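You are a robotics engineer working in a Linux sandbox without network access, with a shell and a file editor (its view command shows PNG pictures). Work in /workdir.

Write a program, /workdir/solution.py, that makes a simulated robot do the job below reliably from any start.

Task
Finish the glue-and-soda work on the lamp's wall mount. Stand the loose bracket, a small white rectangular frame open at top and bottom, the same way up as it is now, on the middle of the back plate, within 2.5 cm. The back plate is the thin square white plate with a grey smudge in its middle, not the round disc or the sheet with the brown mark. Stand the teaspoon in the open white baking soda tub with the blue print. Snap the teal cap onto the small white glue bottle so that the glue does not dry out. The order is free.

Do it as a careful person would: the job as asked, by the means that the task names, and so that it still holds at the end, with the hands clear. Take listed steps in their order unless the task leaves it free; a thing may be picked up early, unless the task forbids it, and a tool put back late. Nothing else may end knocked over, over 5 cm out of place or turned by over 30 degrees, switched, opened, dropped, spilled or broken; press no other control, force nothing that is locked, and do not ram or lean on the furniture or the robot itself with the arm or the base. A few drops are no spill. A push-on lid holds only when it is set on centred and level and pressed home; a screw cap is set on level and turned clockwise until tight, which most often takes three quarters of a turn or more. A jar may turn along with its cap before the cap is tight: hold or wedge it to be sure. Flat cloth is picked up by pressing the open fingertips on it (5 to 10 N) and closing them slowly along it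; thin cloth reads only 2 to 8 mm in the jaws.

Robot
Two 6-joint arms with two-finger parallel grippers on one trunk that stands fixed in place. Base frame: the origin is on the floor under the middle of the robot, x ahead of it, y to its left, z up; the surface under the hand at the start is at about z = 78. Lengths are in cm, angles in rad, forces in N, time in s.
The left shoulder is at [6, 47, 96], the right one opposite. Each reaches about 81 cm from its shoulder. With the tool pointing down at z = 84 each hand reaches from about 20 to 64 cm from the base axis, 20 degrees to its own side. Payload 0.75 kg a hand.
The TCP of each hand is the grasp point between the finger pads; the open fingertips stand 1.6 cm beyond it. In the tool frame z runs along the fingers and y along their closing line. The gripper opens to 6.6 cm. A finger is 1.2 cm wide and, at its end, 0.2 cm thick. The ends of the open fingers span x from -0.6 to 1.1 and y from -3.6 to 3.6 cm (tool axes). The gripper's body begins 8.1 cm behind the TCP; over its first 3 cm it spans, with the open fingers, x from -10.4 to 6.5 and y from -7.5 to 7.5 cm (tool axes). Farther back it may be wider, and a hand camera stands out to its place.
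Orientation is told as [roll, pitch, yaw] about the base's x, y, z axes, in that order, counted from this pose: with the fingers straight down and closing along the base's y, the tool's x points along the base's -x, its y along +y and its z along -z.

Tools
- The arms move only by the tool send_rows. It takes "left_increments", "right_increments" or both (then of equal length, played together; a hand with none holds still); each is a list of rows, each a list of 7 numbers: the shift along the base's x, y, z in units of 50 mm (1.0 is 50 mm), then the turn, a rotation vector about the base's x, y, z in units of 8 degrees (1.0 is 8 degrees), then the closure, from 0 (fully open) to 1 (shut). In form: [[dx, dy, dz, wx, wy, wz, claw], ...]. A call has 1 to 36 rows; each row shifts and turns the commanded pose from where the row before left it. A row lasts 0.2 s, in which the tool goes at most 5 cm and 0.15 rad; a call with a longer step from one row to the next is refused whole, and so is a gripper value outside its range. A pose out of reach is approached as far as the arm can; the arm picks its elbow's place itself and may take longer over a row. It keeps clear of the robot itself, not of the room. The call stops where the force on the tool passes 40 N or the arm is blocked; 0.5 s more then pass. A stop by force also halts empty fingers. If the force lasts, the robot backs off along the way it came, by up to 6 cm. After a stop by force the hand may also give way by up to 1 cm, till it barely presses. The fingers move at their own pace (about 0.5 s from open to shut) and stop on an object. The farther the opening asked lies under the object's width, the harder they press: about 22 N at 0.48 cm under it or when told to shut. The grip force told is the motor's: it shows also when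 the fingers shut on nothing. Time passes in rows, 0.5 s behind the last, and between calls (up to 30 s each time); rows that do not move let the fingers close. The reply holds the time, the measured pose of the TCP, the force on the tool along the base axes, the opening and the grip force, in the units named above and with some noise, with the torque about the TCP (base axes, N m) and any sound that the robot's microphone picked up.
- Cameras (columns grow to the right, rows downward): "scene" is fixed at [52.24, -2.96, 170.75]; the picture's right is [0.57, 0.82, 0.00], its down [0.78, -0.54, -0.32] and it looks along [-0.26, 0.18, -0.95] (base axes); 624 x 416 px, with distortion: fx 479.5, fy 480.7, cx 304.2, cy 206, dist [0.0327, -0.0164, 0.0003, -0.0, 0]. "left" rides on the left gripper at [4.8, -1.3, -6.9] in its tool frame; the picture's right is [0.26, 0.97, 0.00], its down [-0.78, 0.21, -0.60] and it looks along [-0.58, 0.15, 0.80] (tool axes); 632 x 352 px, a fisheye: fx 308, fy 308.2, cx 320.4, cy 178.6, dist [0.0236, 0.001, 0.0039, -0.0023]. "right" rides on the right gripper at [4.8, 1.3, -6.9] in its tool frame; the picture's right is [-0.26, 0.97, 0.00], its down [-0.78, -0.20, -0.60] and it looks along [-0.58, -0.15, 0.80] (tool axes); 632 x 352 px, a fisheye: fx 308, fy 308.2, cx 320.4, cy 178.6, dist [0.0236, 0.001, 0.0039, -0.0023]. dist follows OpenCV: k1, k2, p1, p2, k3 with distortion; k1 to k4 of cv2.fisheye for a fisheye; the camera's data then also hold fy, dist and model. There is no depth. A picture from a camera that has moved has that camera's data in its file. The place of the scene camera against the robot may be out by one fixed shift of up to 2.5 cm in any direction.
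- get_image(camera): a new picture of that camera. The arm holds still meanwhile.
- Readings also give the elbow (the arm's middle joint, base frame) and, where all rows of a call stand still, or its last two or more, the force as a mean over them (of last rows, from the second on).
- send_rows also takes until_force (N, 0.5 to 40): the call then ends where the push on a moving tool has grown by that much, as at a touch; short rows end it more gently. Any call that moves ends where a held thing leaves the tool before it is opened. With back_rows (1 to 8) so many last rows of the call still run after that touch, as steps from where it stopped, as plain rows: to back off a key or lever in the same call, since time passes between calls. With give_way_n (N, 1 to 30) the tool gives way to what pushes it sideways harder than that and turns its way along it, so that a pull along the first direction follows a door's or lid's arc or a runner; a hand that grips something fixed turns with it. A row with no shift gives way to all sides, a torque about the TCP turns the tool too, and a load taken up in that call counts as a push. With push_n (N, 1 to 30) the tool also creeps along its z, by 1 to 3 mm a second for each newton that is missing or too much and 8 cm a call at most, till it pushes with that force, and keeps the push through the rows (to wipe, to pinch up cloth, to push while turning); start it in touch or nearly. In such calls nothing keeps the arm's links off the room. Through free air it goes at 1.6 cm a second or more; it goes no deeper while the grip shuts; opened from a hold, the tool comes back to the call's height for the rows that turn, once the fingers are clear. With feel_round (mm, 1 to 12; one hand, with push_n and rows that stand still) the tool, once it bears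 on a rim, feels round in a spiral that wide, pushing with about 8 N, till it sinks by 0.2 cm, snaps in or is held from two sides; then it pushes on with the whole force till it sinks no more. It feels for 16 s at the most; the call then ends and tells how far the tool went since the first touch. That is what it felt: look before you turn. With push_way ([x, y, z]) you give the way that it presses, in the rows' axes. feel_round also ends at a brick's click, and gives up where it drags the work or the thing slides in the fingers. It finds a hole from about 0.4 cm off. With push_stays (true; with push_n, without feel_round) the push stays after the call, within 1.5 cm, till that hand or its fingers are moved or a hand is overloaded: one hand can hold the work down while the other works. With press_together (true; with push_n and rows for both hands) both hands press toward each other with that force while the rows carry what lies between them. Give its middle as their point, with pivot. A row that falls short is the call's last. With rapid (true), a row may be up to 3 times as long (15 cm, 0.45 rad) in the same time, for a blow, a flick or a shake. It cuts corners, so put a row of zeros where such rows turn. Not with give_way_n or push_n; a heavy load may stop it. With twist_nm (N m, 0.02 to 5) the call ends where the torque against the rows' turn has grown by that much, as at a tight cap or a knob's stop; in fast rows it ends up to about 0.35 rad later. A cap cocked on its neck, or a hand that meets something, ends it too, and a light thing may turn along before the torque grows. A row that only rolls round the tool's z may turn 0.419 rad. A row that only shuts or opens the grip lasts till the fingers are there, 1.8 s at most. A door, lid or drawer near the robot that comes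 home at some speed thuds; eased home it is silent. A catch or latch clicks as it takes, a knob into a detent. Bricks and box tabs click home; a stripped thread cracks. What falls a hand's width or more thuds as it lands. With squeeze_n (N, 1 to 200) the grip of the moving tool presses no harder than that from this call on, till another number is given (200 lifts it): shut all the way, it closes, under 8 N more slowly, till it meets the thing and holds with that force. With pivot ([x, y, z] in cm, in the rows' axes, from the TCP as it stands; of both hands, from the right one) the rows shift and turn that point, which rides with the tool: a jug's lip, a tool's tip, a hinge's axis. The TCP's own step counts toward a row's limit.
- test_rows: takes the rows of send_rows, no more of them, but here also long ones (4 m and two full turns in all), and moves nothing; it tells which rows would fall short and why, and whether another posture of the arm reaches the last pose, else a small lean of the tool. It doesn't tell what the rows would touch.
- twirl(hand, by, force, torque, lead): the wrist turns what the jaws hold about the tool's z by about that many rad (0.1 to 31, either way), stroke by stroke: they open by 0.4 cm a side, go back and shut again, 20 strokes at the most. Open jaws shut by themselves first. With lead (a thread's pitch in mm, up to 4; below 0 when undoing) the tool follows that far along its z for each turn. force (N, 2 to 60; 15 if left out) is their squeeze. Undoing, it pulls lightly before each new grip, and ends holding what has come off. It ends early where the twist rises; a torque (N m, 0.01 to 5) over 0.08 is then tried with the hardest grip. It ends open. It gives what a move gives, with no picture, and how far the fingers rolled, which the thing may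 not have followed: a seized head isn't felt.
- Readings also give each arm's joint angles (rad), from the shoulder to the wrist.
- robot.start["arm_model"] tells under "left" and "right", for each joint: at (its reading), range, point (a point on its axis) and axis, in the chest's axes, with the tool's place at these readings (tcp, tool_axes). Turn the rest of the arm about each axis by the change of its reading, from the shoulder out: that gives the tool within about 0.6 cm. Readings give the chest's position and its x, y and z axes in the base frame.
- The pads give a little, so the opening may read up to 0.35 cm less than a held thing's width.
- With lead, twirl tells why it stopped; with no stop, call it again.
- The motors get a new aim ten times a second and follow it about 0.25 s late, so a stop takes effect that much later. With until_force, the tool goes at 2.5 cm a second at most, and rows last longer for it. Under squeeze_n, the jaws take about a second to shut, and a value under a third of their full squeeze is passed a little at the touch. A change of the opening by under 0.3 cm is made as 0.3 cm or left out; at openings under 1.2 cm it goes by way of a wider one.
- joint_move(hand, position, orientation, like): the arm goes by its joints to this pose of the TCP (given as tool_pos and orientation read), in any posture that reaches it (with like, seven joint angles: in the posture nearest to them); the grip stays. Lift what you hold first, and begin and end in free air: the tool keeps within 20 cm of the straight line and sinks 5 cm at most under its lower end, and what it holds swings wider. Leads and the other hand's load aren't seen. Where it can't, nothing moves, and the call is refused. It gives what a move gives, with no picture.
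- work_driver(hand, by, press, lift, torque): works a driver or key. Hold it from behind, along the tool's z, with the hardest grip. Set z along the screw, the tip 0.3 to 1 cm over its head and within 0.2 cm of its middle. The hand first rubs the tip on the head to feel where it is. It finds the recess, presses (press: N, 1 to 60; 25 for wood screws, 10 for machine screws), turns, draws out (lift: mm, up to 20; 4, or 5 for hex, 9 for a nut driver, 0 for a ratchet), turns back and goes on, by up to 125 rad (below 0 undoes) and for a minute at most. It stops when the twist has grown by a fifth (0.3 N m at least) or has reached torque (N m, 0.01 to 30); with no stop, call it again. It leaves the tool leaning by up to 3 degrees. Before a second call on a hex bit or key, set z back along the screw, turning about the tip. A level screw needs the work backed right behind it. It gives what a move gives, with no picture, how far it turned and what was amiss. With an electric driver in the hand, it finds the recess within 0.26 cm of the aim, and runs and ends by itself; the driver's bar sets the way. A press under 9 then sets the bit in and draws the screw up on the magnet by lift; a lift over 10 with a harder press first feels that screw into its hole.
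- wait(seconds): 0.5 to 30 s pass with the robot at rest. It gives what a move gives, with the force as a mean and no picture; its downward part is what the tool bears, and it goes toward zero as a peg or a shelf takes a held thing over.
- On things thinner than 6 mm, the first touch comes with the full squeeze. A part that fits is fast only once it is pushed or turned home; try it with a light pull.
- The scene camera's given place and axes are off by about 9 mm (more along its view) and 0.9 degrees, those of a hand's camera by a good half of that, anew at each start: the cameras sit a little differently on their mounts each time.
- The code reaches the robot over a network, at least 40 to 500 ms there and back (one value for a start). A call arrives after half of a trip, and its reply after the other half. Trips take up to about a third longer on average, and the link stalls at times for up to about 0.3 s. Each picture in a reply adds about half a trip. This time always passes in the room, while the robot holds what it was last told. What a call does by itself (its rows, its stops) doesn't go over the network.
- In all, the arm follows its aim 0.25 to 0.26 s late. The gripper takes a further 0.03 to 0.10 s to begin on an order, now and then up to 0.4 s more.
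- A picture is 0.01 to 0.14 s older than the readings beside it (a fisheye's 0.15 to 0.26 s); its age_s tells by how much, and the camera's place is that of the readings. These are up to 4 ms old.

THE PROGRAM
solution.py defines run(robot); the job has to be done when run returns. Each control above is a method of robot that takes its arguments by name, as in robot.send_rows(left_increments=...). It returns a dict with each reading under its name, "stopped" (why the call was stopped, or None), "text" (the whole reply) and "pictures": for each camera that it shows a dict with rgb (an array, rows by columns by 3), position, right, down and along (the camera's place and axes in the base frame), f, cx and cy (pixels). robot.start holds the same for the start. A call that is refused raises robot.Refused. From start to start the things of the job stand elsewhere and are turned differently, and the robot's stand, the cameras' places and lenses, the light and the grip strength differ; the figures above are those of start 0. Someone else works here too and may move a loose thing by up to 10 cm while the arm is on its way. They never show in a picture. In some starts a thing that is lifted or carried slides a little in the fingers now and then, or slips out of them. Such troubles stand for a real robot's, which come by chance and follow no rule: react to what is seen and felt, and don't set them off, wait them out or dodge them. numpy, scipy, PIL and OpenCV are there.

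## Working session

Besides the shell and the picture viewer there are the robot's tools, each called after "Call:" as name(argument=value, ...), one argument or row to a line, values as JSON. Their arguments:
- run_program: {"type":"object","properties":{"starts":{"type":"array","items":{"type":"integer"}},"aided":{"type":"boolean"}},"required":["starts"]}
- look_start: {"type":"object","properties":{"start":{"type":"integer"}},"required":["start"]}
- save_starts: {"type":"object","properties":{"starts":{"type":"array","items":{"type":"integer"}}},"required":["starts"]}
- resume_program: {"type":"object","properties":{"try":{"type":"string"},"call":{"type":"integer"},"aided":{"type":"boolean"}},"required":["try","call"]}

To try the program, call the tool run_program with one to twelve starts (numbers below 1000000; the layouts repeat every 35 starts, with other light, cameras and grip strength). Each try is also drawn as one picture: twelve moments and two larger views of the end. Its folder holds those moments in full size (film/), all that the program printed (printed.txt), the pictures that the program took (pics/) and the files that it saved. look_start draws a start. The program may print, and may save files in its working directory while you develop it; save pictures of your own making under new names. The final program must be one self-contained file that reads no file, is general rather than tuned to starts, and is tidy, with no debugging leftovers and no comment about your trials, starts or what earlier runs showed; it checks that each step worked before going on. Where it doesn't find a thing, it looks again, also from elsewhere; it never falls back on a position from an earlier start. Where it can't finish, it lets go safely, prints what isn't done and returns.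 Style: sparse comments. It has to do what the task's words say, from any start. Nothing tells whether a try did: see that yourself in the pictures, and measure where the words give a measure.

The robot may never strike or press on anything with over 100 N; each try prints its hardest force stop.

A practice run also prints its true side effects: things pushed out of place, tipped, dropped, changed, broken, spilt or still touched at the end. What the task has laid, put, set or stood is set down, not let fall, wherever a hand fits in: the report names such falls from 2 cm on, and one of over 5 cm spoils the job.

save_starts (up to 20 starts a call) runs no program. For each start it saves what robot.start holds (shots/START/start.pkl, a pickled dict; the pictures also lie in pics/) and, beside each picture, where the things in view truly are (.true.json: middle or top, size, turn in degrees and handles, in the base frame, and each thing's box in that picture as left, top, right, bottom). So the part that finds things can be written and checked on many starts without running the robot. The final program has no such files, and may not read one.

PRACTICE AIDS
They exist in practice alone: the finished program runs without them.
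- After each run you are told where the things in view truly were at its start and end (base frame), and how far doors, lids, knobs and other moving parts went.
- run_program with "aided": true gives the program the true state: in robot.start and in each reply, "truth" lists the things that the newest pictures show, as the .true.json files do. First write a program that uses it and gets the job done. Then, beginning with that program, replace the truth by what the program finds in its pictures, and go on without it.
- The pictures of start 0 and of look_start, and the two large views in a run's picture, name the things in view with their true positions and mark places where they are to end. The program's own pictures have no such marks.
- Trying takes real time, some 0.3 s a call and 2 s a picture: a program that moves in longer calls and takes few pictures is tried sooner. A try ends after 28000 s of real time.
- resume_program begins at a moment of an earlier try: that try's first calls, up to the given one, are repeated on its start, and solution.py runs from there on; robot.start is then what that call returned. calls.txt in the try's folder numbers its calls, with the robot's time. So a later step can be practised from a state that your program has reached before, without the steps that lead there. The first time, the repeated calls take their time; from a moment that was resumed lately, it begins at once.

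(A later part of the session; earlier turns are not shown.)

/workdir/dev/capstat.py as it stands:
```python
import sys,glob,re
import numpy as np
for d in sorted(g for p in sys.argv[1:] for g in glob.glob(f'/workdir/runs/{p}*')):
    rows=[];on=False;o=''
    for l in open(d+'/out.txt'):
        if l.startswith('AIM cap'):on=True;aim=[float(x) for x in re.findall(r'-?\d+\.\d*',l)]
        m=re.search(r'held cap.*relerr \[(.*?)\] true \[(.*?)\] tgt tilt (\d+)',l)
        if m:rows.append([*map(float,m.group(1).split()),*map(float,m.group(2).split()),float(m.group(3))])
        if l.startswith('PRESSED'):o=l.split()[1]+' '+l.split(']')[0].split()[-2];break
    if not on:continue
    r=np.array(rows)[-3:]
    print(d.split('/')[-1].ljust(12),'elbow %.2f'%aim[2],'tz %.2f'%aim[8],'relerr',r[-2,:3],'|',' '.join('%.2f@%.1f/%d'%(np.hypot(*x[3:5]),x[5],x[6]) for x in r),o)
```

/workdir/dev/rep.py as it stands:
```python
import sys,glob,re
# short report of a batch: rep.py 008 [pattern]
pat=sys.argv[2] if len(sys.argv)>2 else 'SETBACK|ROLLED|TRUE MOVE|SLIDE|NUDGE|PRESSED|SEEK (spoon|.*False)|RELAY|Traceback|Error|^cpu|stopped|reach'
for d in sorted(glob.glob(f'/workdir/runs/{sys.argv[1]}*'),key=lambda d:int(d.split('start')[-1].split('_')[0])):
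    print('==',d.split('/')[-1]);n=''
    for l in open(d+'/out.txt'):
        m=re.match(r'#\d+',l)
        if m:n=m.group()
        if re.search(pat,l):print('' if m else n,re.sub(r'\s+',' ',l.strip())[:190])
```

Call:
run_program(
  starts=[140,142,143,145,147,148,150,152,153,155,156,157],
  aided=true,
)

```text
start 140: the program ran to its end; ended at 283 s after 164 calls; force stops 0; side effects: none; picture: runs/021_start140/film.png
truly, at the start (base frame, cm): bracket box middle [33.5, 30.5, 80.0], turned -90.0 degrees; back plate middle [45.2, 28.6, 78.1], turned -15.0 degrees; teaspoon middle [34.2, -18.7, 78.7], turned 5.0 degrees; soda tub middle [48.6, 7.1, 81.5], turned 48.0 degrees; instant glue bottle middle [34.8, 4.8, 82.3], turned -157.0 degrees; glue cap middle [33.0, 10.0, 79.4], turned -90.0 degrees; pipe lamp body middle [60.8, 26.0, 83.6], turned -114.0 degrees; marked pipe middle [57.0, 53.0, 84.8], turned -90.0 degrees; pipe cradle middle [57.0, 53.0, 79.8], turned -90.0 degrees; small powder cup middle [62.3, 12.8, 79.6], turned -90.0 degrees
truly, at the end (base frame, cm): bracket box middle [45.2, 28.6, 80.2], turned -89.0 degrees; back plate middle [45.2, 28.6, 78.1], turned -15.0 degrees; teaspoon middle [49.3, 9.8, 83.8], turned -101.0 degrees; soda tub middle [48.6, 7.2, 81.5], turned 48.0 degrees; instant glue bottle middle [34.8, 4.8, 82.3], turned -156.0 degrees; marked pipe middle [57.0, 53.0, 84.8], turned -90.0 degrees; pipe cradle middle [57.0, 53.0, 79.8], turned -90.0 degrees; drawing compass middle [58.1, -63.5, 78.6], turned 0.0 degrees; pencil middle [58.6, -58.5, 78.4], turned 4.0 degrees; top disc middle [55.0, 70.0, 78.1], turned -90.0 degrees; compass leg middle [59.6, -65.9, 78.6], turned to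 12.0 degrees (shut 0.0, open 75.0); paper sheet middle [60.5, -40.0, 78.0], its own corners [[49.7, -25.3, 78.0], [50.2, -55.0, 78.0], [71.2, -54.7, 78.0], [70.7, -25.0, 78.0]], 100% lying open
truly, parts that move: compass leg turns from 0 (shut) to 75 (open) degrees: 12 at the start, 12 to 12 on the way, 12 at the end
done: stand the bracket on the back plate
done: snap the cap onto the glue bottle
done: stand the teaspoon in the soda tub

start 142: the program ran to its end; ended at 311 s after 190 calls; force stops 0; side effects: none; picture: runs/021_start142/film.png
truly, at the start (base frame, cm): bracket box middle [38.3, 34.7, 80.0], turned -90.0 degrees; back plate middle [44.0, 18.9, 78.1], turned -17.0 degrees; teaspoon middle [45.7, -19.6, 78.7], turned -88.0 degrees; soda tub middle [49.1, -2.6, 81.5], turned 94.0 degrees; instant glue bottle middle [35.5, 0.2, 82.3], turned 141.0 degrees; glue cap middle [33.0, 10.0, 79.4], turned -90.0 degrees; pipe lamp body middle [60.8, 26.0, 83.6], turned -114.0 degrees; small powder cup middle [62.3, 12.8, 79.6], turned -90.0 degrees; marked pipe middle [57.0, 53.0, 84.8], turned -90.0 degrees
truly, at the end (base frame, cm): bracket box middle [44.1, 18.7, 80.2], turned -136.0 degrees; back plate middle [44.0, 18.9, 78.1], turned -17.0 degrees; teaspoon middle [48.7, -0.3, 83.5], turned -84.0 degrees; soda tub middle [49.1, -2.6, 81.5], turned 94.0 degrees; instant glue bottle middle [35.4, 0.0, 82.3], turned 141.0 degrees; marked pipe middle [57.0, 53.0, 84.8], turned -90.0 degrees; pipe cradle middle [57.0, 53.0, 79.8], turned -90.0 degrees; drawing compass middle [58.1, -63.5, 78.6], turned 0.0 degrees; pencil middle [58.6, -58.5, 78.4], turned 4.0 degrees; top disc middle [55.0, 70.0, 78.1],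 turned -90.0 degrees; compass leg middle [59.6, -65.9, 78.6], turned to 12.0 degrees (shut 0.0, open 75.0); paper sheet middle [60.5, -40.0, 78.0], its own corners [[49.7, -25.3, 78.0], [50.2, -55.0, 78.0], [71.2, -54.7, 78.0], [70.7, -25.0, 78.0]], 100% lying open
truly, parts that move: compass leg turns from 0 (shut) to 75 (open) degrees: 12 at the start, 12 to 12 on the way, 12 at the end; kitchen scale tare button slides from 0 (shut) to 2 (open) mm: -0 at the start, -0 to -0 on the way, -0 at the end
stand the teaspoon in the soda tub: the spoon is not where it was expected
done: stand the bracket on the back plate
done: snap the cap onto the glue bottle
done: stand the teaspoon in the soda tub

start 143: the program ran to its end; ended at 278 s after 177 calls; force stops 0; side effects: none; picture: runs/021_start143/film.png
truly, at the start (base frame, cm): bracket box middle [33.3, 10.7, 80.0], turned -90.0 degrees; back plate middle [45.7, 26.9, 78.1], turned -162.0 degrees; teaspoon middle [29.3, -26.6, 78.7], turned -118.0 degrees; soda tub middle [53.5, -6.7, 81.5], turned 91.0 degrees; instant glue bottle middle [28.7, -3.5, 82.3], turned -11.0 degrees; glue cap middle [33.0, 5.0, 79.4], turned -90.0 degrees; pipe lamp body middle [60.8, 21.0, 83.6], turned -114.0 degrees
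truly, at the end (base frame, cm): bracket box middle [45.6, 26.7, 80.2], turned -147.0 degrees; back plate middle [45.7, 26.9, 78.1], turned -162.0 degrees; teaspoon middle [54.8, -4.0, 83.9], turned -115.0 degrees; soda tub middle [53.5, -6.7, 81.5], turned 91.0 degrees; instant glue bottle middle [28.7, -3.4, 82.3], turned -10.0 degrees; marked pipe middle [57.0, 48.0, 84.8], turned -90.0 degrees; pipe cradle middle [57.0, 48.0, 79.8], turned -90.0 degrees; top disc middle [55.0, 65.0, 78.1], turned -90.0 degrees; pencil middle [58.6, -63.5, 78.4], turned 4.0 degrees; drawing compass middle [58.1, -68.5, 78.6], turned 0.0 degrees; paper sheet middle [60.5, -45.0, 78.0], its own corners [[49.7, -30.3, 78.0], [50.2, -60.0, 78.0], [71.2, -59.7, 78.0], [70.7, -30.0, 78.0]], 100% lying open; compass leg middle [59.6, -70.9, 78.6], turned to 12.0 degrees (shut 0.0, open 75.0)
truly, parts that move: compass leg turns from 0 (shut) to 75 (open) degrees: 12 at the start, 12 to 12 on the way, 12 at the end; test lamp switch turns from -12 (shut) to 12 (open) degrees: -12 at the start, -12 to -12 on the way, -12 at the end
done: stand the bracket on the back plate
done: snap the cap onto the glue bottle
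done: stand the teaspoon in the soda tub

start 145: the program ran to its end; ended at 315 s after 164 calls; force stops 0; side effects: none; picture: runs/021_start145/film.png
truly, at the start (base frame, cm): bracket box middle [31.5, 18.8, 80.0], turned -90.0 degrees; back plate middle [38.2, 7.6, 78.1], turned -59.0 degrees; teaspoon middle [32.8, -26.1, 78.7], turned 88.0 degrees; soda tub middle [61.6, -13.3, 81.5], turned 125.0 degrees; instant glue bottle middle [38.0, -15.0, 82.3], turned 28.0 degrees; glue cap middle [33.0, -5.0, 79.4], turned -90.0 degrees; pipe lamp body middle [60.8, 11.0, 83.6], turned -114.0 degrees; small powder cup middle [62.3, -2.2, 79.6], turned -90.0 degrees
truly, at the end (base frame, cm): bracket box middle [38.4, 7.4, 80.2], turned -134.0 degrees; back plate middle [38.2, 7.6, 78.1], turned -59.0 degrees; teaspoon middle [64.3, -12.6, 83.7], turned -165.0 degrees; soda tub middle [61.7, -13.3, 81.5], turned 125.0 degrees; instant glue bottle middle [37.9, -15.0, 82.3], turned 28.0 degrees; marked pipe middle [57.0, 38.0, 84.8], turned -90.0 degrees; top disc middle [55.0, 55.0, 78.1], turned -90.0 degrees; pipe cradle middle [57.0, 38.0, 79.8], turned -90.0 degrees; paper sheet middle [60.5, -55.0, 78.0], its own corners [[49.7, -40.3, 78.0], [50.2, -70.0, 78.0], [71.2, -69.7, 78.0], [70.7, -40.0, 78.0]], 100% lying open; flattened pipe sheet middle [56.5, 70.5, 79.9], turned -93.0 degrees; scrap board middle [56.5, 70.5, 78.9], turned -88.0 degrees; glue cap middle [37.9, -15.0, 86.0], turned -60.0 degrees; pencil middle [58.6, -73.5, 78.4], turned 4.0 degrees
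truly, parts that move: test lamp switch turns from -12 (shut) to 12 (open) degrees: -12 at the start, -12 to -12 on the way, -12 at the end
done: stand the bracket on the back plate
done: snap the cap onto the glue bottle
done: stand the teaspoon in the soda tub

start 147: the program ran to its end; ended at 307 s after 169 calls; force stops 0; side effects: none; picture: runs/021_start147/film.png
truly, at the start (base frame, cm): bracket box middle [45.2, 15.6, 80.0], turned -90.0 degrees; back plate middle [50.2, 25.2, 78.1], turned 25.0 degrees; teaspoon middle [37.5, -25.4, 78.7], turned -74.0 degrees; soda tub middle [52.7, -0.9, 81.5], turned 169.0 degrees; instant glue bottle middle [44.0, -11.2, 82.3], turned -163.0 degrees; glue cap middle [38.0, 10.0, 79.4], turned -90.0 degrees; pipe lamp body middle [65.8, 26.0, 83.6], turned -114.0 degrees
truly, at the end (base frame, cm): bracket box middle [50.2, 25.1, 80.2], turned -125.0 degrees; back plate middle [50.2, 25.2, 78.1], turned 25.0 degrees; teaspoon middle [55.6, -1.0, 83.8], turned -175.0 degrees; soda tub middle [52.7, -0.9, 81.5], turned 169.0 degrees; instant glue bottle middle [43.9, -11.4, 82.3], turned -163.0 degrees; marked pipe middle [62.0, 53.0, 84.8], turned -90.0 degrees; pipe cradle middle [62.0, 53.0, 79.8], turned -90.0 degrees; drawing compass middle [63.2, -63.5, 78.6], turned 0.0 degrees; pencil middle [63.7, -58.5, 78.4], turned 4.0 degrees
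done: stand the bracket on the back plate
done: snap the cap onto the glue bottle
done: stand the teaspoon in the soda tub

start 148: the program ran to its end; ended at 374 s after 178 calls; force stops 0; side effects: none; picture: runs/021_start148/film.png
truly, at the start (base frame, cm): bracket box middle [27.4, 10.4, 80.0], turned -90.0 degrees; back plate middle [34.2, 23.8, 78.1], turned 157.0 degrees; teaspoon middle [31.9, -18.0, 78.7], turned 65.0 degrees; soda tub middle [57.7, -1.2, 81.5], turned -177.0 degrees; instant glue bottle middle [36.9, -7.0, 82.3], turned 88.0 degrees; glue cap middle [33.0, 5.0, 79.4], turned -90.0 degrees; pipe lamp body middle [60.8, 21.0, 83.6], turned -114.0 degrees; small powder cup middle [62.3, 7.8, 79.6], turned -90.0 degrees; marked pipe middle [57.0, 48.0, 84.8], turned -90.0 degrees; pipe cradle middle [57.0, 48.0, 79.8], turned -90.0 degrees
truly, at the end (base frame, cm): bracket box middle [34.3, 23.7, 80.2], turned -97.0 degrees; back plate middle [34.2, 23.8, 78.1], turned 158.0 degrees; teaspoon middle [60.6, 0.0, 83.9], turned -158.0 degrees; soda tub middle [57.8, -1.2, 81.5], turned -177.0 degrees; instant glue bottle middle [36.9, -7.0, 82.3], turned 88.0 degrees; marked pipe middle [57.0, 48.0, 84.8], turned -90.0 degrees; pipe cradle middle [57.0, 48.0, 79.8], turned -90.0 degrees; top disc middle [55.0, 65.0, 78.1], turned -90.0 degrees; pencil middle [58.7, -63.5, 78.4], turned 4.0 degrees; drawing compass middle [58.2, -68.5, 78.6], turned 0.0 degrees; paper sheet middle [60.5, -45.0, 78.0], its own corners [[49.7, -30.3, 78.0], [50.3, -60.0, 78.0], [71.3, -59.7, 78.0], [70.7, -30.0, 78.0]], 100% lying open; compass leg middle [59.6, -70.9, 78.6], turned to 12.0 degrees (shut 0.0, open 75.0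)
truly, parts that move: compass leg turns from 0 (shut) to 75 (open) degrees: 12 at the start, 12 to 12 on the way, 12 at the end; test lamp switch turns from -12 (shut) to 12 (open) degrees: -12 at the start, -12 to -12 on the way, -12 at the end
stand the bracket on the back plate: the bracket is not where it was expected
done: stand the bracket on the back plate
done: snap the cap onto the glue bottle
done: stand the teaspoon in the soda tub

start 150: the program ran to its end; ended at 275 s after 166 calls; force stops 0; side effects: none; picture: runs/021_start150/film.png
truly, at the start (base frame, cm): bracket box middle [42.5, 11.7, 80.0], turned -90.0 degrees; back plate middle [45.6, 21.6, 78.1], turned 36.0 degrees; teaspoon middle [52.0, -16.7, 78.7], turned 163.0 degrees; soda tub middle [49.3, 1.9, 81.5], turned -175.0 degrees; instant glue bottle middle [29.2, 0.6, 82.3], turned -143.0 degrees; glue cap middle [33.0, 10.0, 79.4], turned -90.0 degrees; pipe lamp body middle [60.8, 26.0, 83.6], turned -114.0 degrees; small powder cup middle [62.3, 12.8, 79.6], turned -90.0 degrees
truly, at the end (base frame, cm): bracket box middle [45.7, 21.5, 80.2], turned -113.0 degrees; back plate middle [45.6, 21.6, 78.1], turned 36.0 degrees; teaspoon middle [51.7, 2.6, 83.6], turned -159.0 degrees; soda tub middle [49.3, 2.5, 81.5], turned -173.0 degrees; instant glue bottle middle [29.2, 0.5, 82.3], turned -143.0 degrees; marked pipe middle [57.0, 53.0, 84.8], turned -90.0 degrees; pipe cradle middle [57.0, 53.0, 79.8], turned -90.0 degrees; drawing compass middle [58.2, -63.5, 78.6], turned 0.0 degrees; pencil middle [58.7, -58.5, 78.4], turned 4.0 degrees; top disc middle [55.0, 70.0, 78.1], turned -90.0 degrees; compass leg middle [59.6, -65.9, 78.6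], turned to 12.0 degrees (shut 0.0, open 75.0); paper sheet middle [60.5, -40.0, 78.0], its own corners [[49.7, -25.3, 78.0], [50.3, -55.0, 78.0], [71.3, -54.7, 78.0], [70.7, -25.0, 78.0]], 100% lying open
truly, parts that move: compass leg turns from 0 (shut) to 75 (open) degrees: 12 at the start, 12 to 12 on the way, 12 at the end; kitchen scale tare button slides from 0 (shut) to 2 (open) mm: -0 at the start, -0 to -0 on the way, -0 at the end
stand the teaspoon in the soda tub: the tub is not where it was expected
done: stand the bracket on the back plate
done: snap the cap onto the glue bottle
done: stand the teaspoon in the soda tub

start 152: the program ran to its end; ended at 272 s after 177 calls; force stops 0; side effects: none; picture: runs/021_start152/film.png
truly, at the start (base frame, cm): bracket box middle [39.1, 11.1, 80.0], turned -90.0 degrees; back plate middle [39.1, 22.6, 78.1], turned 58.0 degrees; teaspoon middle [32.8, -18.1, 78.7], turned -30.0 degrees; soda tub middle [56.2, -5.7, 81.5], turned 67.0 degrees; instant glue bottle middle [42.6, 0.6, 82.3], turned -139.0 degrees; glue cap middle [33.0, 5.0, 79.4], turned -90.0 degrees; pipe lamp body middle [60.8, 21.0, 83.6], turned -114.0 degrees; small powder cup middle [62.3, 7.8, 79.6], turned -90.0 degrees; marked pipe middle [57.0, 48.0, 84.8], turned -90.0 degrees
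truly, at the end (base frame, cm): bracket box middle [39.0, 22.6, 80.2], turned -106.0 degrees; back plate middle [39.1, 22.6, 78.1], turned 59.0 degrees; teaspoon middle [57.1, -3.9, 83.4], turned -120.0 degrees; soda tub middle [56.2, -5.7, 81.5], turned 67.0 degrees; instant glue bottle middle [42.6, 0.6, 82.3], turned -139.0 degrees; pencil middle [58.7, -63.5, 78.4], turned 4.0 degrees; drawing compass middle [58.2, -68.5, 78.6], turned 0.0 degrees; paper sheet middle [60.5, -45.0, 78.0], its own corners [[49.7, -30.3, 78.0], [50.3, -60.0, 78.0], [71.3, -59.7, 78.0], [70.7, -30.0, 78.0]], 100% lying open
truly, parts that move: compass leg turns from 0 (shut) to 75 (open) degrees: 12 at the start, 12 to 12 on the way, 12 at the end; kitchen scale tare button slides from 0 (shut) to 2 (open) mm: -0 at the start, -0 to -0 on the way, -0 at the end
done: stand the bracket on the back plate
done: snap the cap onto the glue bottle
done: stand the teaspoon in the soda tub

start 153: the program ran to its end; ended at 321 s after 161 calls; force stops 0; side effects: none; picture: runs/021_start153/film.png
truly, at the start (base frame, cm): bracket box middle [26.9, 13.2, 80.0], turned -90.0 degrees; back plate middle [36.3, 35.2, 78.1], turned 164.0 degrees; teaspoon middle [36.6, -10.7, 78.7], turned -151.0 degrees; soda tub middle [54.9, 1.3, 81.5], turned -32.0 degrees; instant glue bottle middle [36.0, 5.4, 82.3], turned 108.0 degrees; glue cap middle [33.0, 10.0, 79.4], turned -90.0 degrees; pipe lamp body middle [60.8, 26.0, 83.6], turned -114.0 degrees; marked pipe middle [57.0, 53.0, 84.8], turned -90.0 degrees; pipe cradle middle [57.0, 53.0, 79.8], turned -90.0 degrees; small powder cup middle [62.3, 12.8, 79.6], turned -90.0 degrees
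truly, at the end (base frame, cm): bracket box middle [36.3, 35.1, 80.2], turned -91.0 degrees; back plate middle [36.3, 35.2, 78.1], turned 164.0 degrees; teaspoon middle [57.7, 2.5, 83.9], turned -156.0 degrees; soda tub middle [55.0, 1.3, 81.5], turned -32.0 degrees; instant glue bottle middle [36.0, 5.4, 82.3], turned 108.0 degrees; marked pipe middle [57.0, 53.0, 84.8], turned -90.0 degrees; pipe cradle middle [57.0, 53.0, 79.8], turned -90.0 degrees; drawing compass middle [58.2, -63.5, 78.6], turned 0.0 degrees; pencil middle [58.7, -58.5, 78.4], turned 4.0 degrees; top disc middle [55.0, 70.0, 78.1], turned -90.0 degrees; compass leg middle [59.6, -65.9, 78.6], turned to 12.0 degrees (shut 0.0, open 75.0); paper sheet middle [60.5, -40.0, 78.0], its own corners [[49.7, -25.3, 78.0], [50.3, -55.0, 78.0], [71.3, -54.7, 78.0], [70.7, -25.0, 78.0]], 100% lying open
truly, parts that move: compass leg turns from 0 (shut) to 75 (open) degrees: 12 at the start, 12 to 12 on the way, 12 at the end
done: stand the bracket on the back plate
done: snap the cap onto the glue bottle
done: stand the teaspoon in the soda tub

start 155: the program ran to its end; ended at 344 s after 178 calls; force stops 0; side effects: none; picture: runs/021_start155/film.png
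truly, at the start (base frame, cm): bracket box middle [39.2, 3.8, 80.0], turned -90.0 degrees; back plate middle [37.9, 17.7, 78.1], turned 27.0 degrees; teaspoon middle [39.2, -26.8, 78.7], turned -1.0 degrees; soda tub middle [60.9, -6.5, 81.5], turned -115.0 degrees; instant glue bottle middle [27.2, -13.9, 82.3], turned -72.0 degrees; glue cap middle [33.0, 5.0, 79.4], turned -90.0 degrees; pipe lamp body middle [60.8, 21.0, 83.6], turned -114.0 degrees; small powder cup middle [62.3, 7.8, 79.6], turned -90.0 degrees; paper sheet middle [60.5, -45.0, 78.0], its own corners [[49.7, -30.3, 78.0], [50.3, -60.0, 78.0], [71.3, -59.7, 78.0], [70.7, -30.0, 78.0]], 100% lying open
truly, at the end (base frame, cm): bracket box middle [37.8, 17.6, 80.2], turned -93.0 degrees; back plate middle [37.9, 17.7, 78.1], turned 27.0 degrees; teaspoon middle [62.4, -3.9, 83.9], turned -117.0 degrees; soda tub middle [61.0, -6.5, 81.5], turned -114.0 degrees; instant glue bottle middle [27.2, -13.9, 82.3], turned -72.0 degrees; marked pipe middle [57.0, 48.0, 84.8], turned -90.0 degrees; pipe cradle middle [57.0, 48.0, 79.8], turned -90.0 degrees; pencil middle [58.7, -63.5, 78.4], turned 4.0 degrees; drawing compass middle [58.2, -68.5, 78.6], turned 0.0 degrees; paper sheet middle [60.5, -45.0, 78.0], its own corners [[49.7, -30.3, 78.0], [50.3, -60.0, 78.0], [71.3, -59.7, 78.0], [70.7, -30.0, 78.0]], 100% lying open; glue cap middle [27.2, -13.9, 86.0], turned -4.0 degrees; compass leg middle [59.6, -70.9, 78.6], turned to 12.0 degrees (shut 0.0, open 75.0)
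truly, parts that move: compass leg turns from 0 (shut) to 75 (open) degrees: 12 at the start, 12 to 12 on the way, 12 at the end; kitchen scale tare button slides from 0 (shut) to 2 (open) mm: -0 at the start, -0 to -0 on the way, -0 at the end
stand the bracket on the back plate: the bracket is not where it was expected
done: stand the bracket on the back plate
done: snap the cap onto the glue bottle
done: stand the teaspoon in the soda tub

start 156: the program ran to its end; ended at 350 s after 170 calls; force stops 0; side effects: none; picture: runs/021_start156/film.png
truly, at the start (base frame, cm): bracket box middle [40.5, 6.1, 80.0], turned -90.0 degrees; back plate middle [46.9, 21.5, 78.1], turned -176.0 degrees; teaspoon middle [30.8, -29.3, 78.7], turned 121.0 degrees; soda tub middle [43.0, -9.9, 81.5], turned 118.0 degrees; instant glue bottle middle [26.5, 1.2, 82.3], turned -82.0 degrees; glue cap middle [33.0, 5.0, 79.4], turned -90.0 degrees; pipe lamp body middle [60.8, 21.0, 83.6], turned -114.0 degrees; small powder cup middle [62.3, 7.8, 79.6], turned -90.0 degrees
truly, at the end (base frame, cm): bracket box middle [47.1, 21.6, 80.2], turned -116.0 degrees; back plate middle [46.9, 21.5, 78.1], turned -176.0 degrees; teaspoon middle [46.1, -10.1, 83.9], turned 176.0 degrees; soda tub middle [43.1, -9.9, 81.5], turned 118.0 degrees; instant glue bottle middle [26.4, 1.1, 82.3], turned -82.0 degrees; marked pipe middle [57.0, 48.0, 84.8], turned -90.0 degrees; pipe cradle middle [57.0, 48.0, 79.8], turned -90.0 degrees; top disc middle [55.0, 65.0, 78.1], turned -90.0 degrees; pencil middle [58.6, -63.5, 78.4], turned 4.0 degrees; drawing compass middle [58.1, -68.5, 78.6], turned 0.0 degrees; paper sheet middle [60.5, -45.0, 78.0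], its own corners [[49.7, -30.3, 78.0], [50.2, -60.0, 78.0], [71.2, -59.7, 78.0], [70.7, -30.0, 78.0]], 100% lying open
truly, parts that move: test lamp switch turns from -12 (shut) to 12 (open) degrees: -12 at the start, -12 to -12 on the way, -12 at the end; compass leg turns from 0 (shut) to 75 (open) degrees: 12 at the start, 12 to 12 on the way, 12 at the end
done: stand the bracket on the back plate
done: snap the cap onto the glue bottle
done: stand the teaspoon in the soda tub

start 157: the program ran to its end; ended at 271 s after 164 calls; force stops 0; side effects: none; picture: runs/021_start157/film.png
truly, at the start (base frame, cm): bracket box middle [47.6, 12.1, 80.0], turned -90.0 degrees; back plate middle [40.5, 25.8, 78.1], turned 174.0 degrees; teaspoon middle [39.9, -20.2, 78.7], turned -65.0 degrees; soda tub middle [46.4, 1.3, 81.5], turned -31.0 degrees; instant glue bottle middle [25.6, -15.6, 82.3], turned 167.0 degrees; glue cap middle [33.0, 0.0, 79.4], turned -90.0 degrees; pipe lamp body middle [60.8, 16.0, 83.6], turned -114.0 degrees; small powder cup middle [62.3, 2.8, 79.6], turned -90.0 degrees; marked pipe middle [57.0, 43.0, 84.8], turned -90.0 degrees
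truly, at the end (base frame, cm): bracket box middle [40.5, 25.7, 80.2], turned -36.0 degrees; back plate middle [40.5, 25.8, 78.1], turned 174.0 degrees; teaspoon middle [46.9, 4.3, 83.9], turned -97.0 degrees; soda tub middle [46.4, 1.4, 81.5], turned -30.0 degrees; instant glue bottle middle [25.6, -15.6, 82.3], turned 166.0 degrees; marked pipe middle [57.0, 43.0, 84.8], turned -90.0 degrees; top disc middle [55.0, 60.0, 78.1], turned -90.0 degrees; pipe cradle middle [57.0, 43.0, 79.8], turned -90.0 degrees; paper sheet middle [60.5, -50.0, 78.0], its own corners [[49.7, -35.3, 78.0], [50.3, -65.0, 78.0], [71.3, -64.7, 78.0], [70.7, -35.0, 78.0]], 100% lying open; glue cap middle [25.6, -15.6, 86.0], turned -122.0 degrees; pencil middle [58.7, -68.5, 78.4], turned 4.0 degrees; drawing compass middle [58.2, -73.5, 78.6], turned 0.0 degrees; flattened pipe sheet middle [56.5, 75.5, 79.9], turned -93.0 degrees; scrap board middle [56.5, 75.5, 78.9], turned -88.0 degrees
done: stand the bracket on the back plate
done: snap the cap onto the glue bottle
done: stand the teaspoon in the soda tub
```

```bash
cd /workdir && python3 dev/rep.py 021 | cut -c1-170
```

```text
== 021_start140
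#91 PRESSED True steps 6 F [ 4 4 9 11 14 17 4] off [ 0.1 -0. 0.08]
#153 SEEK spoon True 2 0.48 [49.14 9.58 83.76] [49.3, 9.8, 83.8]
#164 cpu 49 calls 164
== 021_start142
#104 PRESSED True steps 10 F [ 3 1 3 8 11 11 18 15 20 17 2] off [-0.13 -0.16 0.07]
#131 TRUE MOVE spoon ([45.7, -19.6, 78.7], 0) -> [39.6, -17.6, 78.7] 13 hand [ 44.67 -17.04 83.55]
#131 SETBACK #131 the spoon is not where it was expected
#179 SEEK spoon True 2 0.47 [47.89 -0.17 83.45] [48.7, -0.3, 83.5]
#190 cpu 61 calls 190
== 021_start143
#104 PRESSED True steps 8 F [ 6 4 3 9 12 15 14 13 8] off [-0.01 -0.03 -0.12]
#166 SEEK spoon True 2 0.54 [54.74 -4.53 83.74] [54.8, -4.0, 83.9]
#177 cpu 53 calls 177
== 021_start145
#98 PRESSED True steps 5 F [ 2 3 8 11 13 6] off [ 0.16 0.11 -0.05]
#152 SEEK spoon True 2 0.55 [ 63.89 -12.69 83.58] [64.3, -12.6, 83.7]
#164 cpu 51 calls 164
== 021_start147
#102 PRESSED True steps 10 F [ 6 5 6 9 11 12 15 16 18 20 7] off [ 0.08 0.04 -0.16]
#157 SEEK spoon True 2 0.57 [55.98 -0.96 83.72] [55.6, -1.0, 83.8]
#169 cpu 47 calls 169
== 021_start148
#20 TRUE MOVE bracket ([27.4, 10.4, 80.0], 0) -> [27.1, 2.6, 80.0] 0 hand [29.64 10.19 85.07]
#20 SETBACK #20 the bracket is not where it was expected
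#112 PRESSED True steps 7 F [ 2 6 8 8 12 16 18 10] off [ 0.29 0.18 -0.02]
#166 SEEK spoon True 2 0.53 [59.8 0.42 83.84] [60.6, 0.0, 83.9]
#178 cpu 55 calls 178
== 021_start150
#87 PRESSED True steps 3 F [ 5 6 12 4] off [ 0.02 -0.07 -0.02]
#136 NUDGE tub
#147 TRUE MOVE tub ([49.3, 1.9, 81.5], 0) -> [49.3, 2.5, 81.5] 0 hand [40.61 -7.92 99.51]
#149 SETBACK #149 the tub is not where it was expected
#155 SEEK spoon True 2 0.53 [51.48 2.87 83.39] [51.7, 2.6, 83.6]
#166 cpu 50 calls 166
== 021_start152
#104 PRESSED True steps 11 F [ 4 3 4 8 11 11 15 14 12 18 14 3] off [ 0.09 -0.06 -0.23]
#166 SEEK spoon True 2 0.52 [56.88 -3.2 83.3 ] [57.1, -3.9, 83.4]
#177 cpu 50 calls 177
== 021_start153
#88 PRESSED True steps 4 F [ 6 6 14 16 8] off [ 0.12 0.06 -0.06]
#150 SEEK spoon True 2 0.53 [57.19 2.46 83.74] [57.7, 2.5, 83.9]
#161 cpu 48 calls 161
== 021_start155
#20 TRUE MOVE bracket ([39.2, 3.8, 80.0], 0) -> [38.3, -4.5, 80.0] 0 hand [38.28 4.07 85.96]
#20 SETBACK #20 the bracket is not where it was expected
#112 PRESSED True steps 4 F [ 6 10 12 19 10] off [0.05 0.02 0.09]
#166 SEEK spoon True 2 0.59 [62.28 -3.46 83.77] [62.4, -3.9, 83.9]
#178 cpu 50 calls 178
== 021_start156
#97 PRESSED True steps 9 F [ 5 6 8 15 18 18 15 15 22 8] off [-0.05 -0.07 -0.04]
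#159 SEEK spoon True 2 0.57 [46.06 -9.84 83.73] [46.1, -10.1, 83.9]
#170 cpu 52 calls 170
== 021_start157
#98 PRESSED True steps 6 F [ 2 10 11 17 19 21 2] off [ 0.05 0.03 -0.06]
#152 SEEK spoon True 2 0.64 [47.3 3.79 83.94] [46.9, 4.3, 83.9]
#164 cpu 48 calls 164
```

```bash
cd /workdir && grep -n -A200 '^#120' runs/021_start150/out.txt | sed -n 1,62p | cut -d- -f2- | sed 's/  */ /g' | cut -c1-190
```

```text
16.55 79.51] w 1.79 F [-16. -10.6 6.2] err [-0.07 -0.01 0.03] 0.2
#121 r n=0 [ 51.76 -16.41 79.53] w 0.57 F [-13.8 -12.1 3.3] 
#122 r n=5 [ 51.5 -16.45 81.79] w 0.57 F [-0.1 -0.2 -9.8] err [-0.27 -0.05 -0.74] 1.2
#123 LOOK right -spoH 0.11/0.2/0
 held spoon est [ 51.43 -16.38 80.95] tilt 1.4 true [51.8, -16.6, 81.0] 5 | relerr [-0.04 0.13 -0.01] true [ 2.5 -18.5 -0.5] tgt tilt 0
#124 r n=15 [51.1 3.01 93.13] w 0.57 F [1.8 3.7 4.8] err [0.33 0.36 0.36] 2.3
#125 l n=13 [38.61 19.76 96.39] w 6.61 F [-0.3 1.3 6.3] err [-0.21 0.19 -0.75] 1.5
OBSERVE tub left True [38.61 19.76 96.39] 25 [ 0.3 -0.55 -0.78]
#126 r n=1 [50.74 2.47 92.52] w 0.57 F [2.9 1.6 3.7] err [-0.04 -0.14 -0.23] 0.6
#127 LOOK right -spoH 0.09/0.2/0
 held spoon est [51.32 2.72 91.91] tilt 51.2 true [51.9, 2.5, 92.3] 53 | relerr [-0.25 0.13 -0.34] true [ 2.6 0.6 10.8] tgt tilt 0
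#128 LOOK left +tub 0.46/1.0/1 +bra 0.30/0.3/4 +spoH 0.33/0.8/3 ?bot 0.08/0.3/4 +cap 0.69/1.0/1
 held spoon est [51.45 2.65 92.12] tilt 52.0 true [51.9, 2.5, 92.3] 53 | relerr [-0.14 0.07 -0.14] true [ 2.6 0.6 10.8] tgt tilt 0
#129 r n=2 [50.74 2.52 91.73] w 0.57 F [ -9.4 -18.6 3.3] err [ 0.01 -0.14 0.08] 0.4
#130 LOOK right +spoH 0.22/0.2/1
 held spoon est [51.41 2.72 91.19] tilt 52.0 true [51.8, 2.5, 91.4] 53 | relerr [-0.08 0.14 -0.16] true [2.5 0.6 9.9] tgt tilt 0
#131 LOOK left +tub 0.45/1.0/1 +bra 0.30/0.3/4 +spoH 0.45/0.8/1 +cap 0.76/0.7/0
 held spoon est [51.36 2.66 91.2 ] tilt 52.3 true [51.8, 2.5, 91.4] 53 | relerr [-0.15 0.1 -0.15] true [2.5 0.6 9.9] tgt tilt 0
#132 r n=3 [50.8 2.52 88.66] w 0.57 F [ -7.9 -16.2 5.3] err [ 0.02 -0.16 0. ] 0.5
#133 LOOK right +bra 0.56/0.5/2 +spoH 0.21/0.2/1
 held spoon est [51.44 2.78 88.19] tilt 52.1 true [51.9, 2.6, 88.4] 53 | relerr [-0.16 0.11 -0.17] true [2.6 0.7 6.9] tgt tilt 0
#134 LOOK left +tub 0.51/1.0/1 +bra 0.34/0.3/0 +spoH 0.43/0.8/0 +cap 0.68/0.6/1
 held spoon est [51.41 2.76 88.21] tilt 52.0 true [51.9, 2.6, 88.4] 53 | relerr [-0.2 0.09 -0.14] true [2.6 0.7 6.9] tgt tilt 0
#135 r n=2 [50.79 2.73 86.79] w 0.57 F [ -8.3 -13.4 6.1] err [-0.06 0.04 0.1 ] 0.3
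#136 LOOK right +bra 0.54/0.7/0 +spoH 0.21/0.2/2
 held spoon est [51.37 2.93 86.26] tilt 52.0 true [51.8, 2.7, 86.4] 53 | relerr [-0.13 0.17 -0.09] true [2.5 0.8 4.9] tgt tilt 0
 NUDGE tub
#137 LOOK left +tub 0.54/0.7/0 +bra 0.36/0.3/0 -spoH 0.25/0.8/0 +cap 0.70/1.0/0
 held spoon est [51.37 2.93 86.26] tilt 52.0 true [51.8, 2.7, 86.4] 53 | relerr [-0.37 0.64 -0.09] true [2.5 0.8 4.9] tgt tilt 0
#138 r n=2 [51.17 2.01 85.48] w 0.57 F [0.1 0.5 4.2] err [ 0.07 -0.2 0. ] 0.3
#139 LOOK right +bra 0.51/0.6/1 +spoH 0.21/0.2/2
 held spoon est [51.72 2.23 84.99] tilt 52.1 true [52.2, 2.0, 85.1] 53 | relerr [-0.42 0.64 -0.06] true [2.9 0.1 3.6] tgt tilt 0
#140 LOOK left +tub 0.58/0.6/0 +bra 0.36/0.3/0 -spoH 0.24/0.7/6 +cap 0.74/0.9/0
 held spoon est [51.72 2.23 84.99] tilt 52.1 true [52.2, 2.0, 85.1] 53 | relerr [-0.42 0.64 -0.06] true [2.9 0.1 3.6] tgt tilt 0
AIM spoon [ 1.03 1.13 1.03 -1.61 0.72 -1.2 ] tool z [ 0.9 0.21 -0.4 ] x [0.37 0.14 0.92]
#141 r n=1 [51.16 2.27 85.43] w 0.57 F [-10. -15. 9.7] err [0.07 0.07 0.74] 1.1
#142 r n=0 [51.19 2.35 85.45] w 1.71 F [-4.4 -5.4 7.3] 
#143 r n=8 [48.55 1.65 90.63] w 1.79 F [11.3 17.4 -8.8] err [-0.18 -0.08 -1.31] 1.8
#144 l n=13 [ 30.09 51.71 105.9 ] w 6.61 F [ 2.6 -0.6 -9.1] err [ 0.17 -0.24 0.9 ] 1.3
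#145 r n=30 [ 40.42 -7.27 100.05] w 1.79 F [1.4 2.2 6.6] err [-0.02 0.01 1.15] 3.9
#146 r n=0 [40.37 -7.35 99.66] w 6.61 F [-2.9 -4. 1.9] 
#147 LOOK right +pla 0.25/0.3/10 +tub 0.67/1.0/27 -spo 0.19/1.0/6
 TRUE MOVE tub ([49.3, 1.9, 81.5], 0) -> [49.3, 2.5, 81.5] 0 hand [40.61 -7.92 99.51]
#148 r n=5 [37.28 -0.99 99.17] w 6.61 F [ -9.4 -21.7 -5.9] err [0.11 0.24 0.15] 1.9
#149 LOOK right +pla 0.84/0.6/1 -tub 0.11/1.0/0 +bra 0.62/1.0/0 +spo 0.30/1.0/3

SETBACK #149 the tub is not where it was expected
#150 r n=20 [ 30.12 -51.85 106.29] w 6.61 F [12.1 -0.7 4.6] err [0.12 0.14 1.3 ] 1.7
#151 LOOK scene +pla 0.87/0.9/0 +bra 0.38/1.0/0 +spo 0.49/1.0/0 +bot 0.74/0.5/0 +cap 0.77/1.0/0
HUNT tub [48.93 2.85 78. ] [49.3, 2.5, 81.5]
#152 r n=18 [39.86 -6.23 97.76] w 6.61 F [-10.8 -13.8 -2.4] err [-0.24 -0.26 -1.1 ] 1.4
#153 LOOK right +pla 0.56/0.4/4 +tub 0.76/1.0/4 -spo 0.20/1.0/0
#154 r n=5 [36.84 -0.7 98.76] w 6.61 F [ -9.8 -21.9 -6.5] err [ 0.02 -0.03 -0.16] 1.6
#155 LOOK right +pla 0.85/0.7/1 +tub 0.71/1.0/3 +bra 0.59/1.0/0 -spo 0.24/1.0/3
SEEK spoon True 2 0.53 [51.48 2.87 83.39] [51.7, 2.6, 83.6]
#156 r n=20 [ 30.16 -51.95 106.53] w 6.61 F [12.6 -2.6 4.6] err [0.2 0.17 1.35] 1.5
#157 l n=12 [39.25 21.61 97.31] w 6.61 F [-12.2 9.5 -2.4] err [-0.09 0.06 -0.78] 0.7
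#158 LOOK left +pla 0.86/0.9/1 +tub 0.34/0.5/2 +bra 0.49/1.0/2
#159 l n=10 [42.17 26.87 97.98] w 6.61 F [ 7. -3.5 -5.6] err [-0.06 0.12 -0.22] 1.9
#160 LOOK left +pla 0.85/0.9/0 +tub 0.44/1.0/1 +bra 0.46/1.0/0 +spo 0.22/0.3/2
SEEK bracket True 2 0.41 [45.51 21.54 80.21] [45.7, 21.5, 80.2]
#161 l n=11 [ 23.88 3.55 102.65] w 6.61 F [-8.1 21. -8.9] err [ 0.2 -0.06 -0.05] 2.6
```

View /workdir/runs/021_start150/film.png

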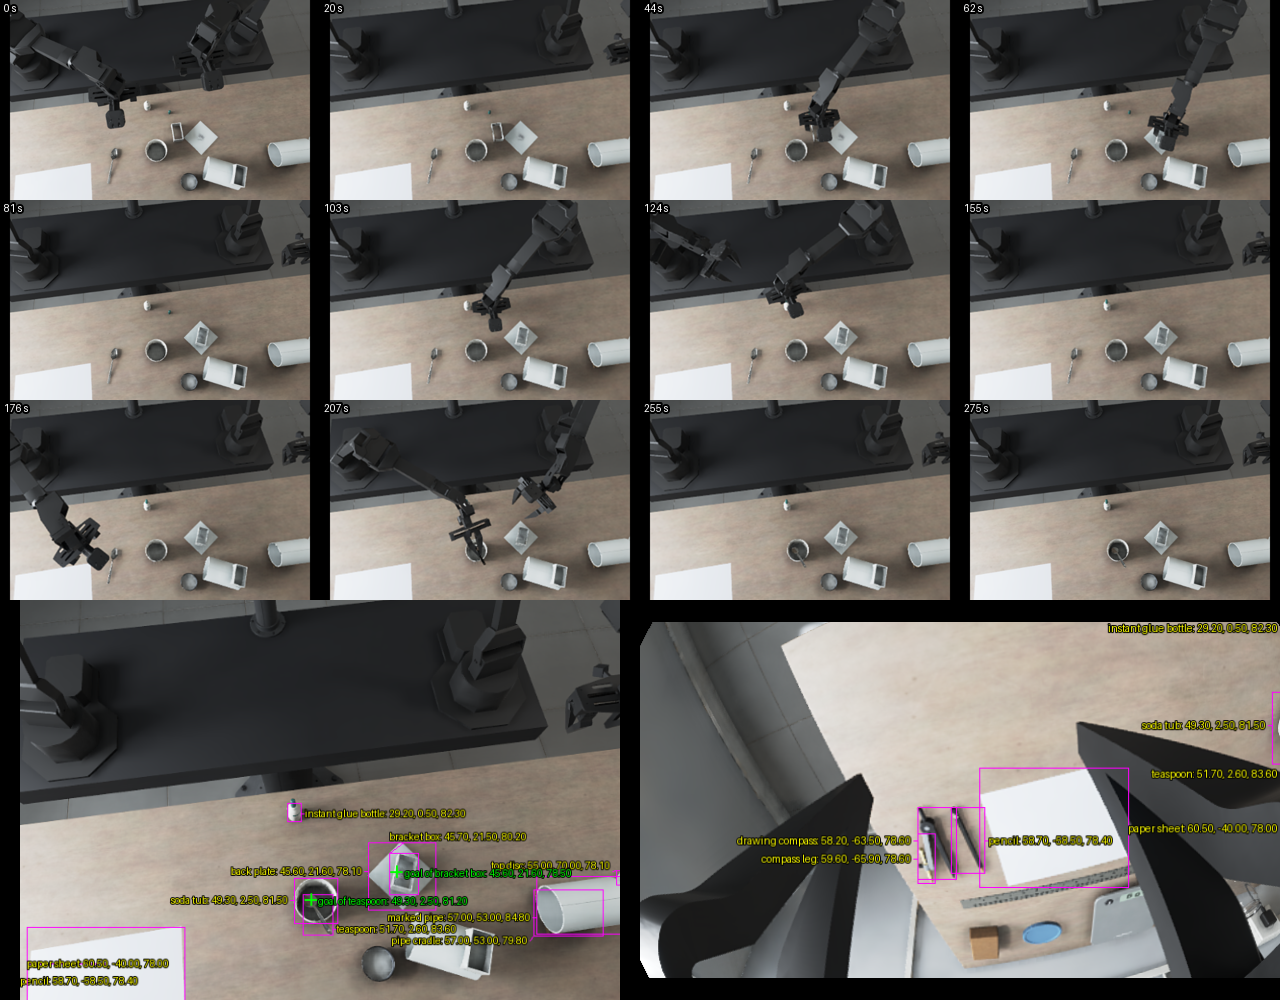

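```bash
cd /workdir && grep -c 'NUDGE bottle' runs/01[5-9]*/out.txt runs/02*/out.txt | grep -v ':0' ; echo; grep -h 'TRUE MOVE bottle' runs/01[5-9]*/out.txt runs/02*/out.txt | sed 's/  */ /g' | cut -c1-120; echo; python3 dev/capstat.py 021 | cut -c1-200; awk 'length>120{print FILENAME": "FNR": "length}' src/*.py
```

```text
 TRUE MOVE bottle ([43.2, -3.7, 82.4], 4) -> [42.9, -3.5, 82.3] 0 hand [ 32.18 2.33 100.29]

021_start140 elbow 1.03 tz -1.00 relerr [-0.03 -0.06  0.01] | 0.14@5.3/0 0.22@4.4/0 0.20@4.3/1 True 17
021_start142 elbow 1.07 tz -0.97 relerr [-0.05  0.07  0.05] | 0.36@5.3/1 0.14@4.5/0 0.14@4.5/0 True 17
021_start143 elbow 1.07 tz -0.96 relerr [ 0.05 -0.11 -0.15] | 0.14@5.5/0 0.10@4.8/0 0.10@4.7/0 True 13
021_start145 elbow 1.36 tz -1.00 relerr [-0.03  0.03 -0.03] | 0.14@5.2/0 0.22@4.7/0 0.14@4.7/0 True 13
021_start147 elbow 1.63 tz -0.72 relerr [-0.04  0.09 -0.11] | 0.10@5.3/0 0.22@4.7/0 0.14@4.7/0 True 20
021_start148 elbow 1.32 tz -0.98 relerr [ 0.02 -0.04 -0.1 ] | 0.14@5.3/0 0.10@4.6/0 0.14@4.5/1 True 18
021_start150 elbow 1.01 tz -1.00 relerr [ 0.04 -0.04 -0.05] | 0.10@5.3/0 0.10@4.6/0 0.10@4.5/0 True 12
021_start152 elbow 0.81 tz -0.98 relerr [ 0.1  -0.07 -0.2 ] | 0.10@5.5/0 0.20@5.1/0 0.20@5.1/0 True 14
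021_start153 elbow 1.04 tz -1.00 relerr [-0.   -0.05 -0.09] | 0.10@5.6/0 0.22@4.5/0 0.10@4.4/1 True 16
021_start155 elbow 1.47 tz -0.96 relerr [ 0.08 -0.01  0.07] | 0.00@5.3/0 0.10@4.4/0 0.14@4.3/0 True 19
021_start156 elbow 1.00 tz -0.97 relerr [ 0.03  0.03 -0.04] | 0.10@5.4/0 0.10@4.8/0 0.00@4.7/0 True 22
021_start157 elbow 1.93 tz -0.98 relerr [-0.07 -0.06 -0.  ] | 0.14@5.4/0 0.10@4.4/0 0.10@4.4/0 True 21
src/c_view.py: 155: 123
src/e_world.py: 139: 121
src/e_world.py: 167: 122
src/e_world.py: 248: 124
src/f_jobs.py: 312: 122
src/f_jobs.py: 313: 130
```

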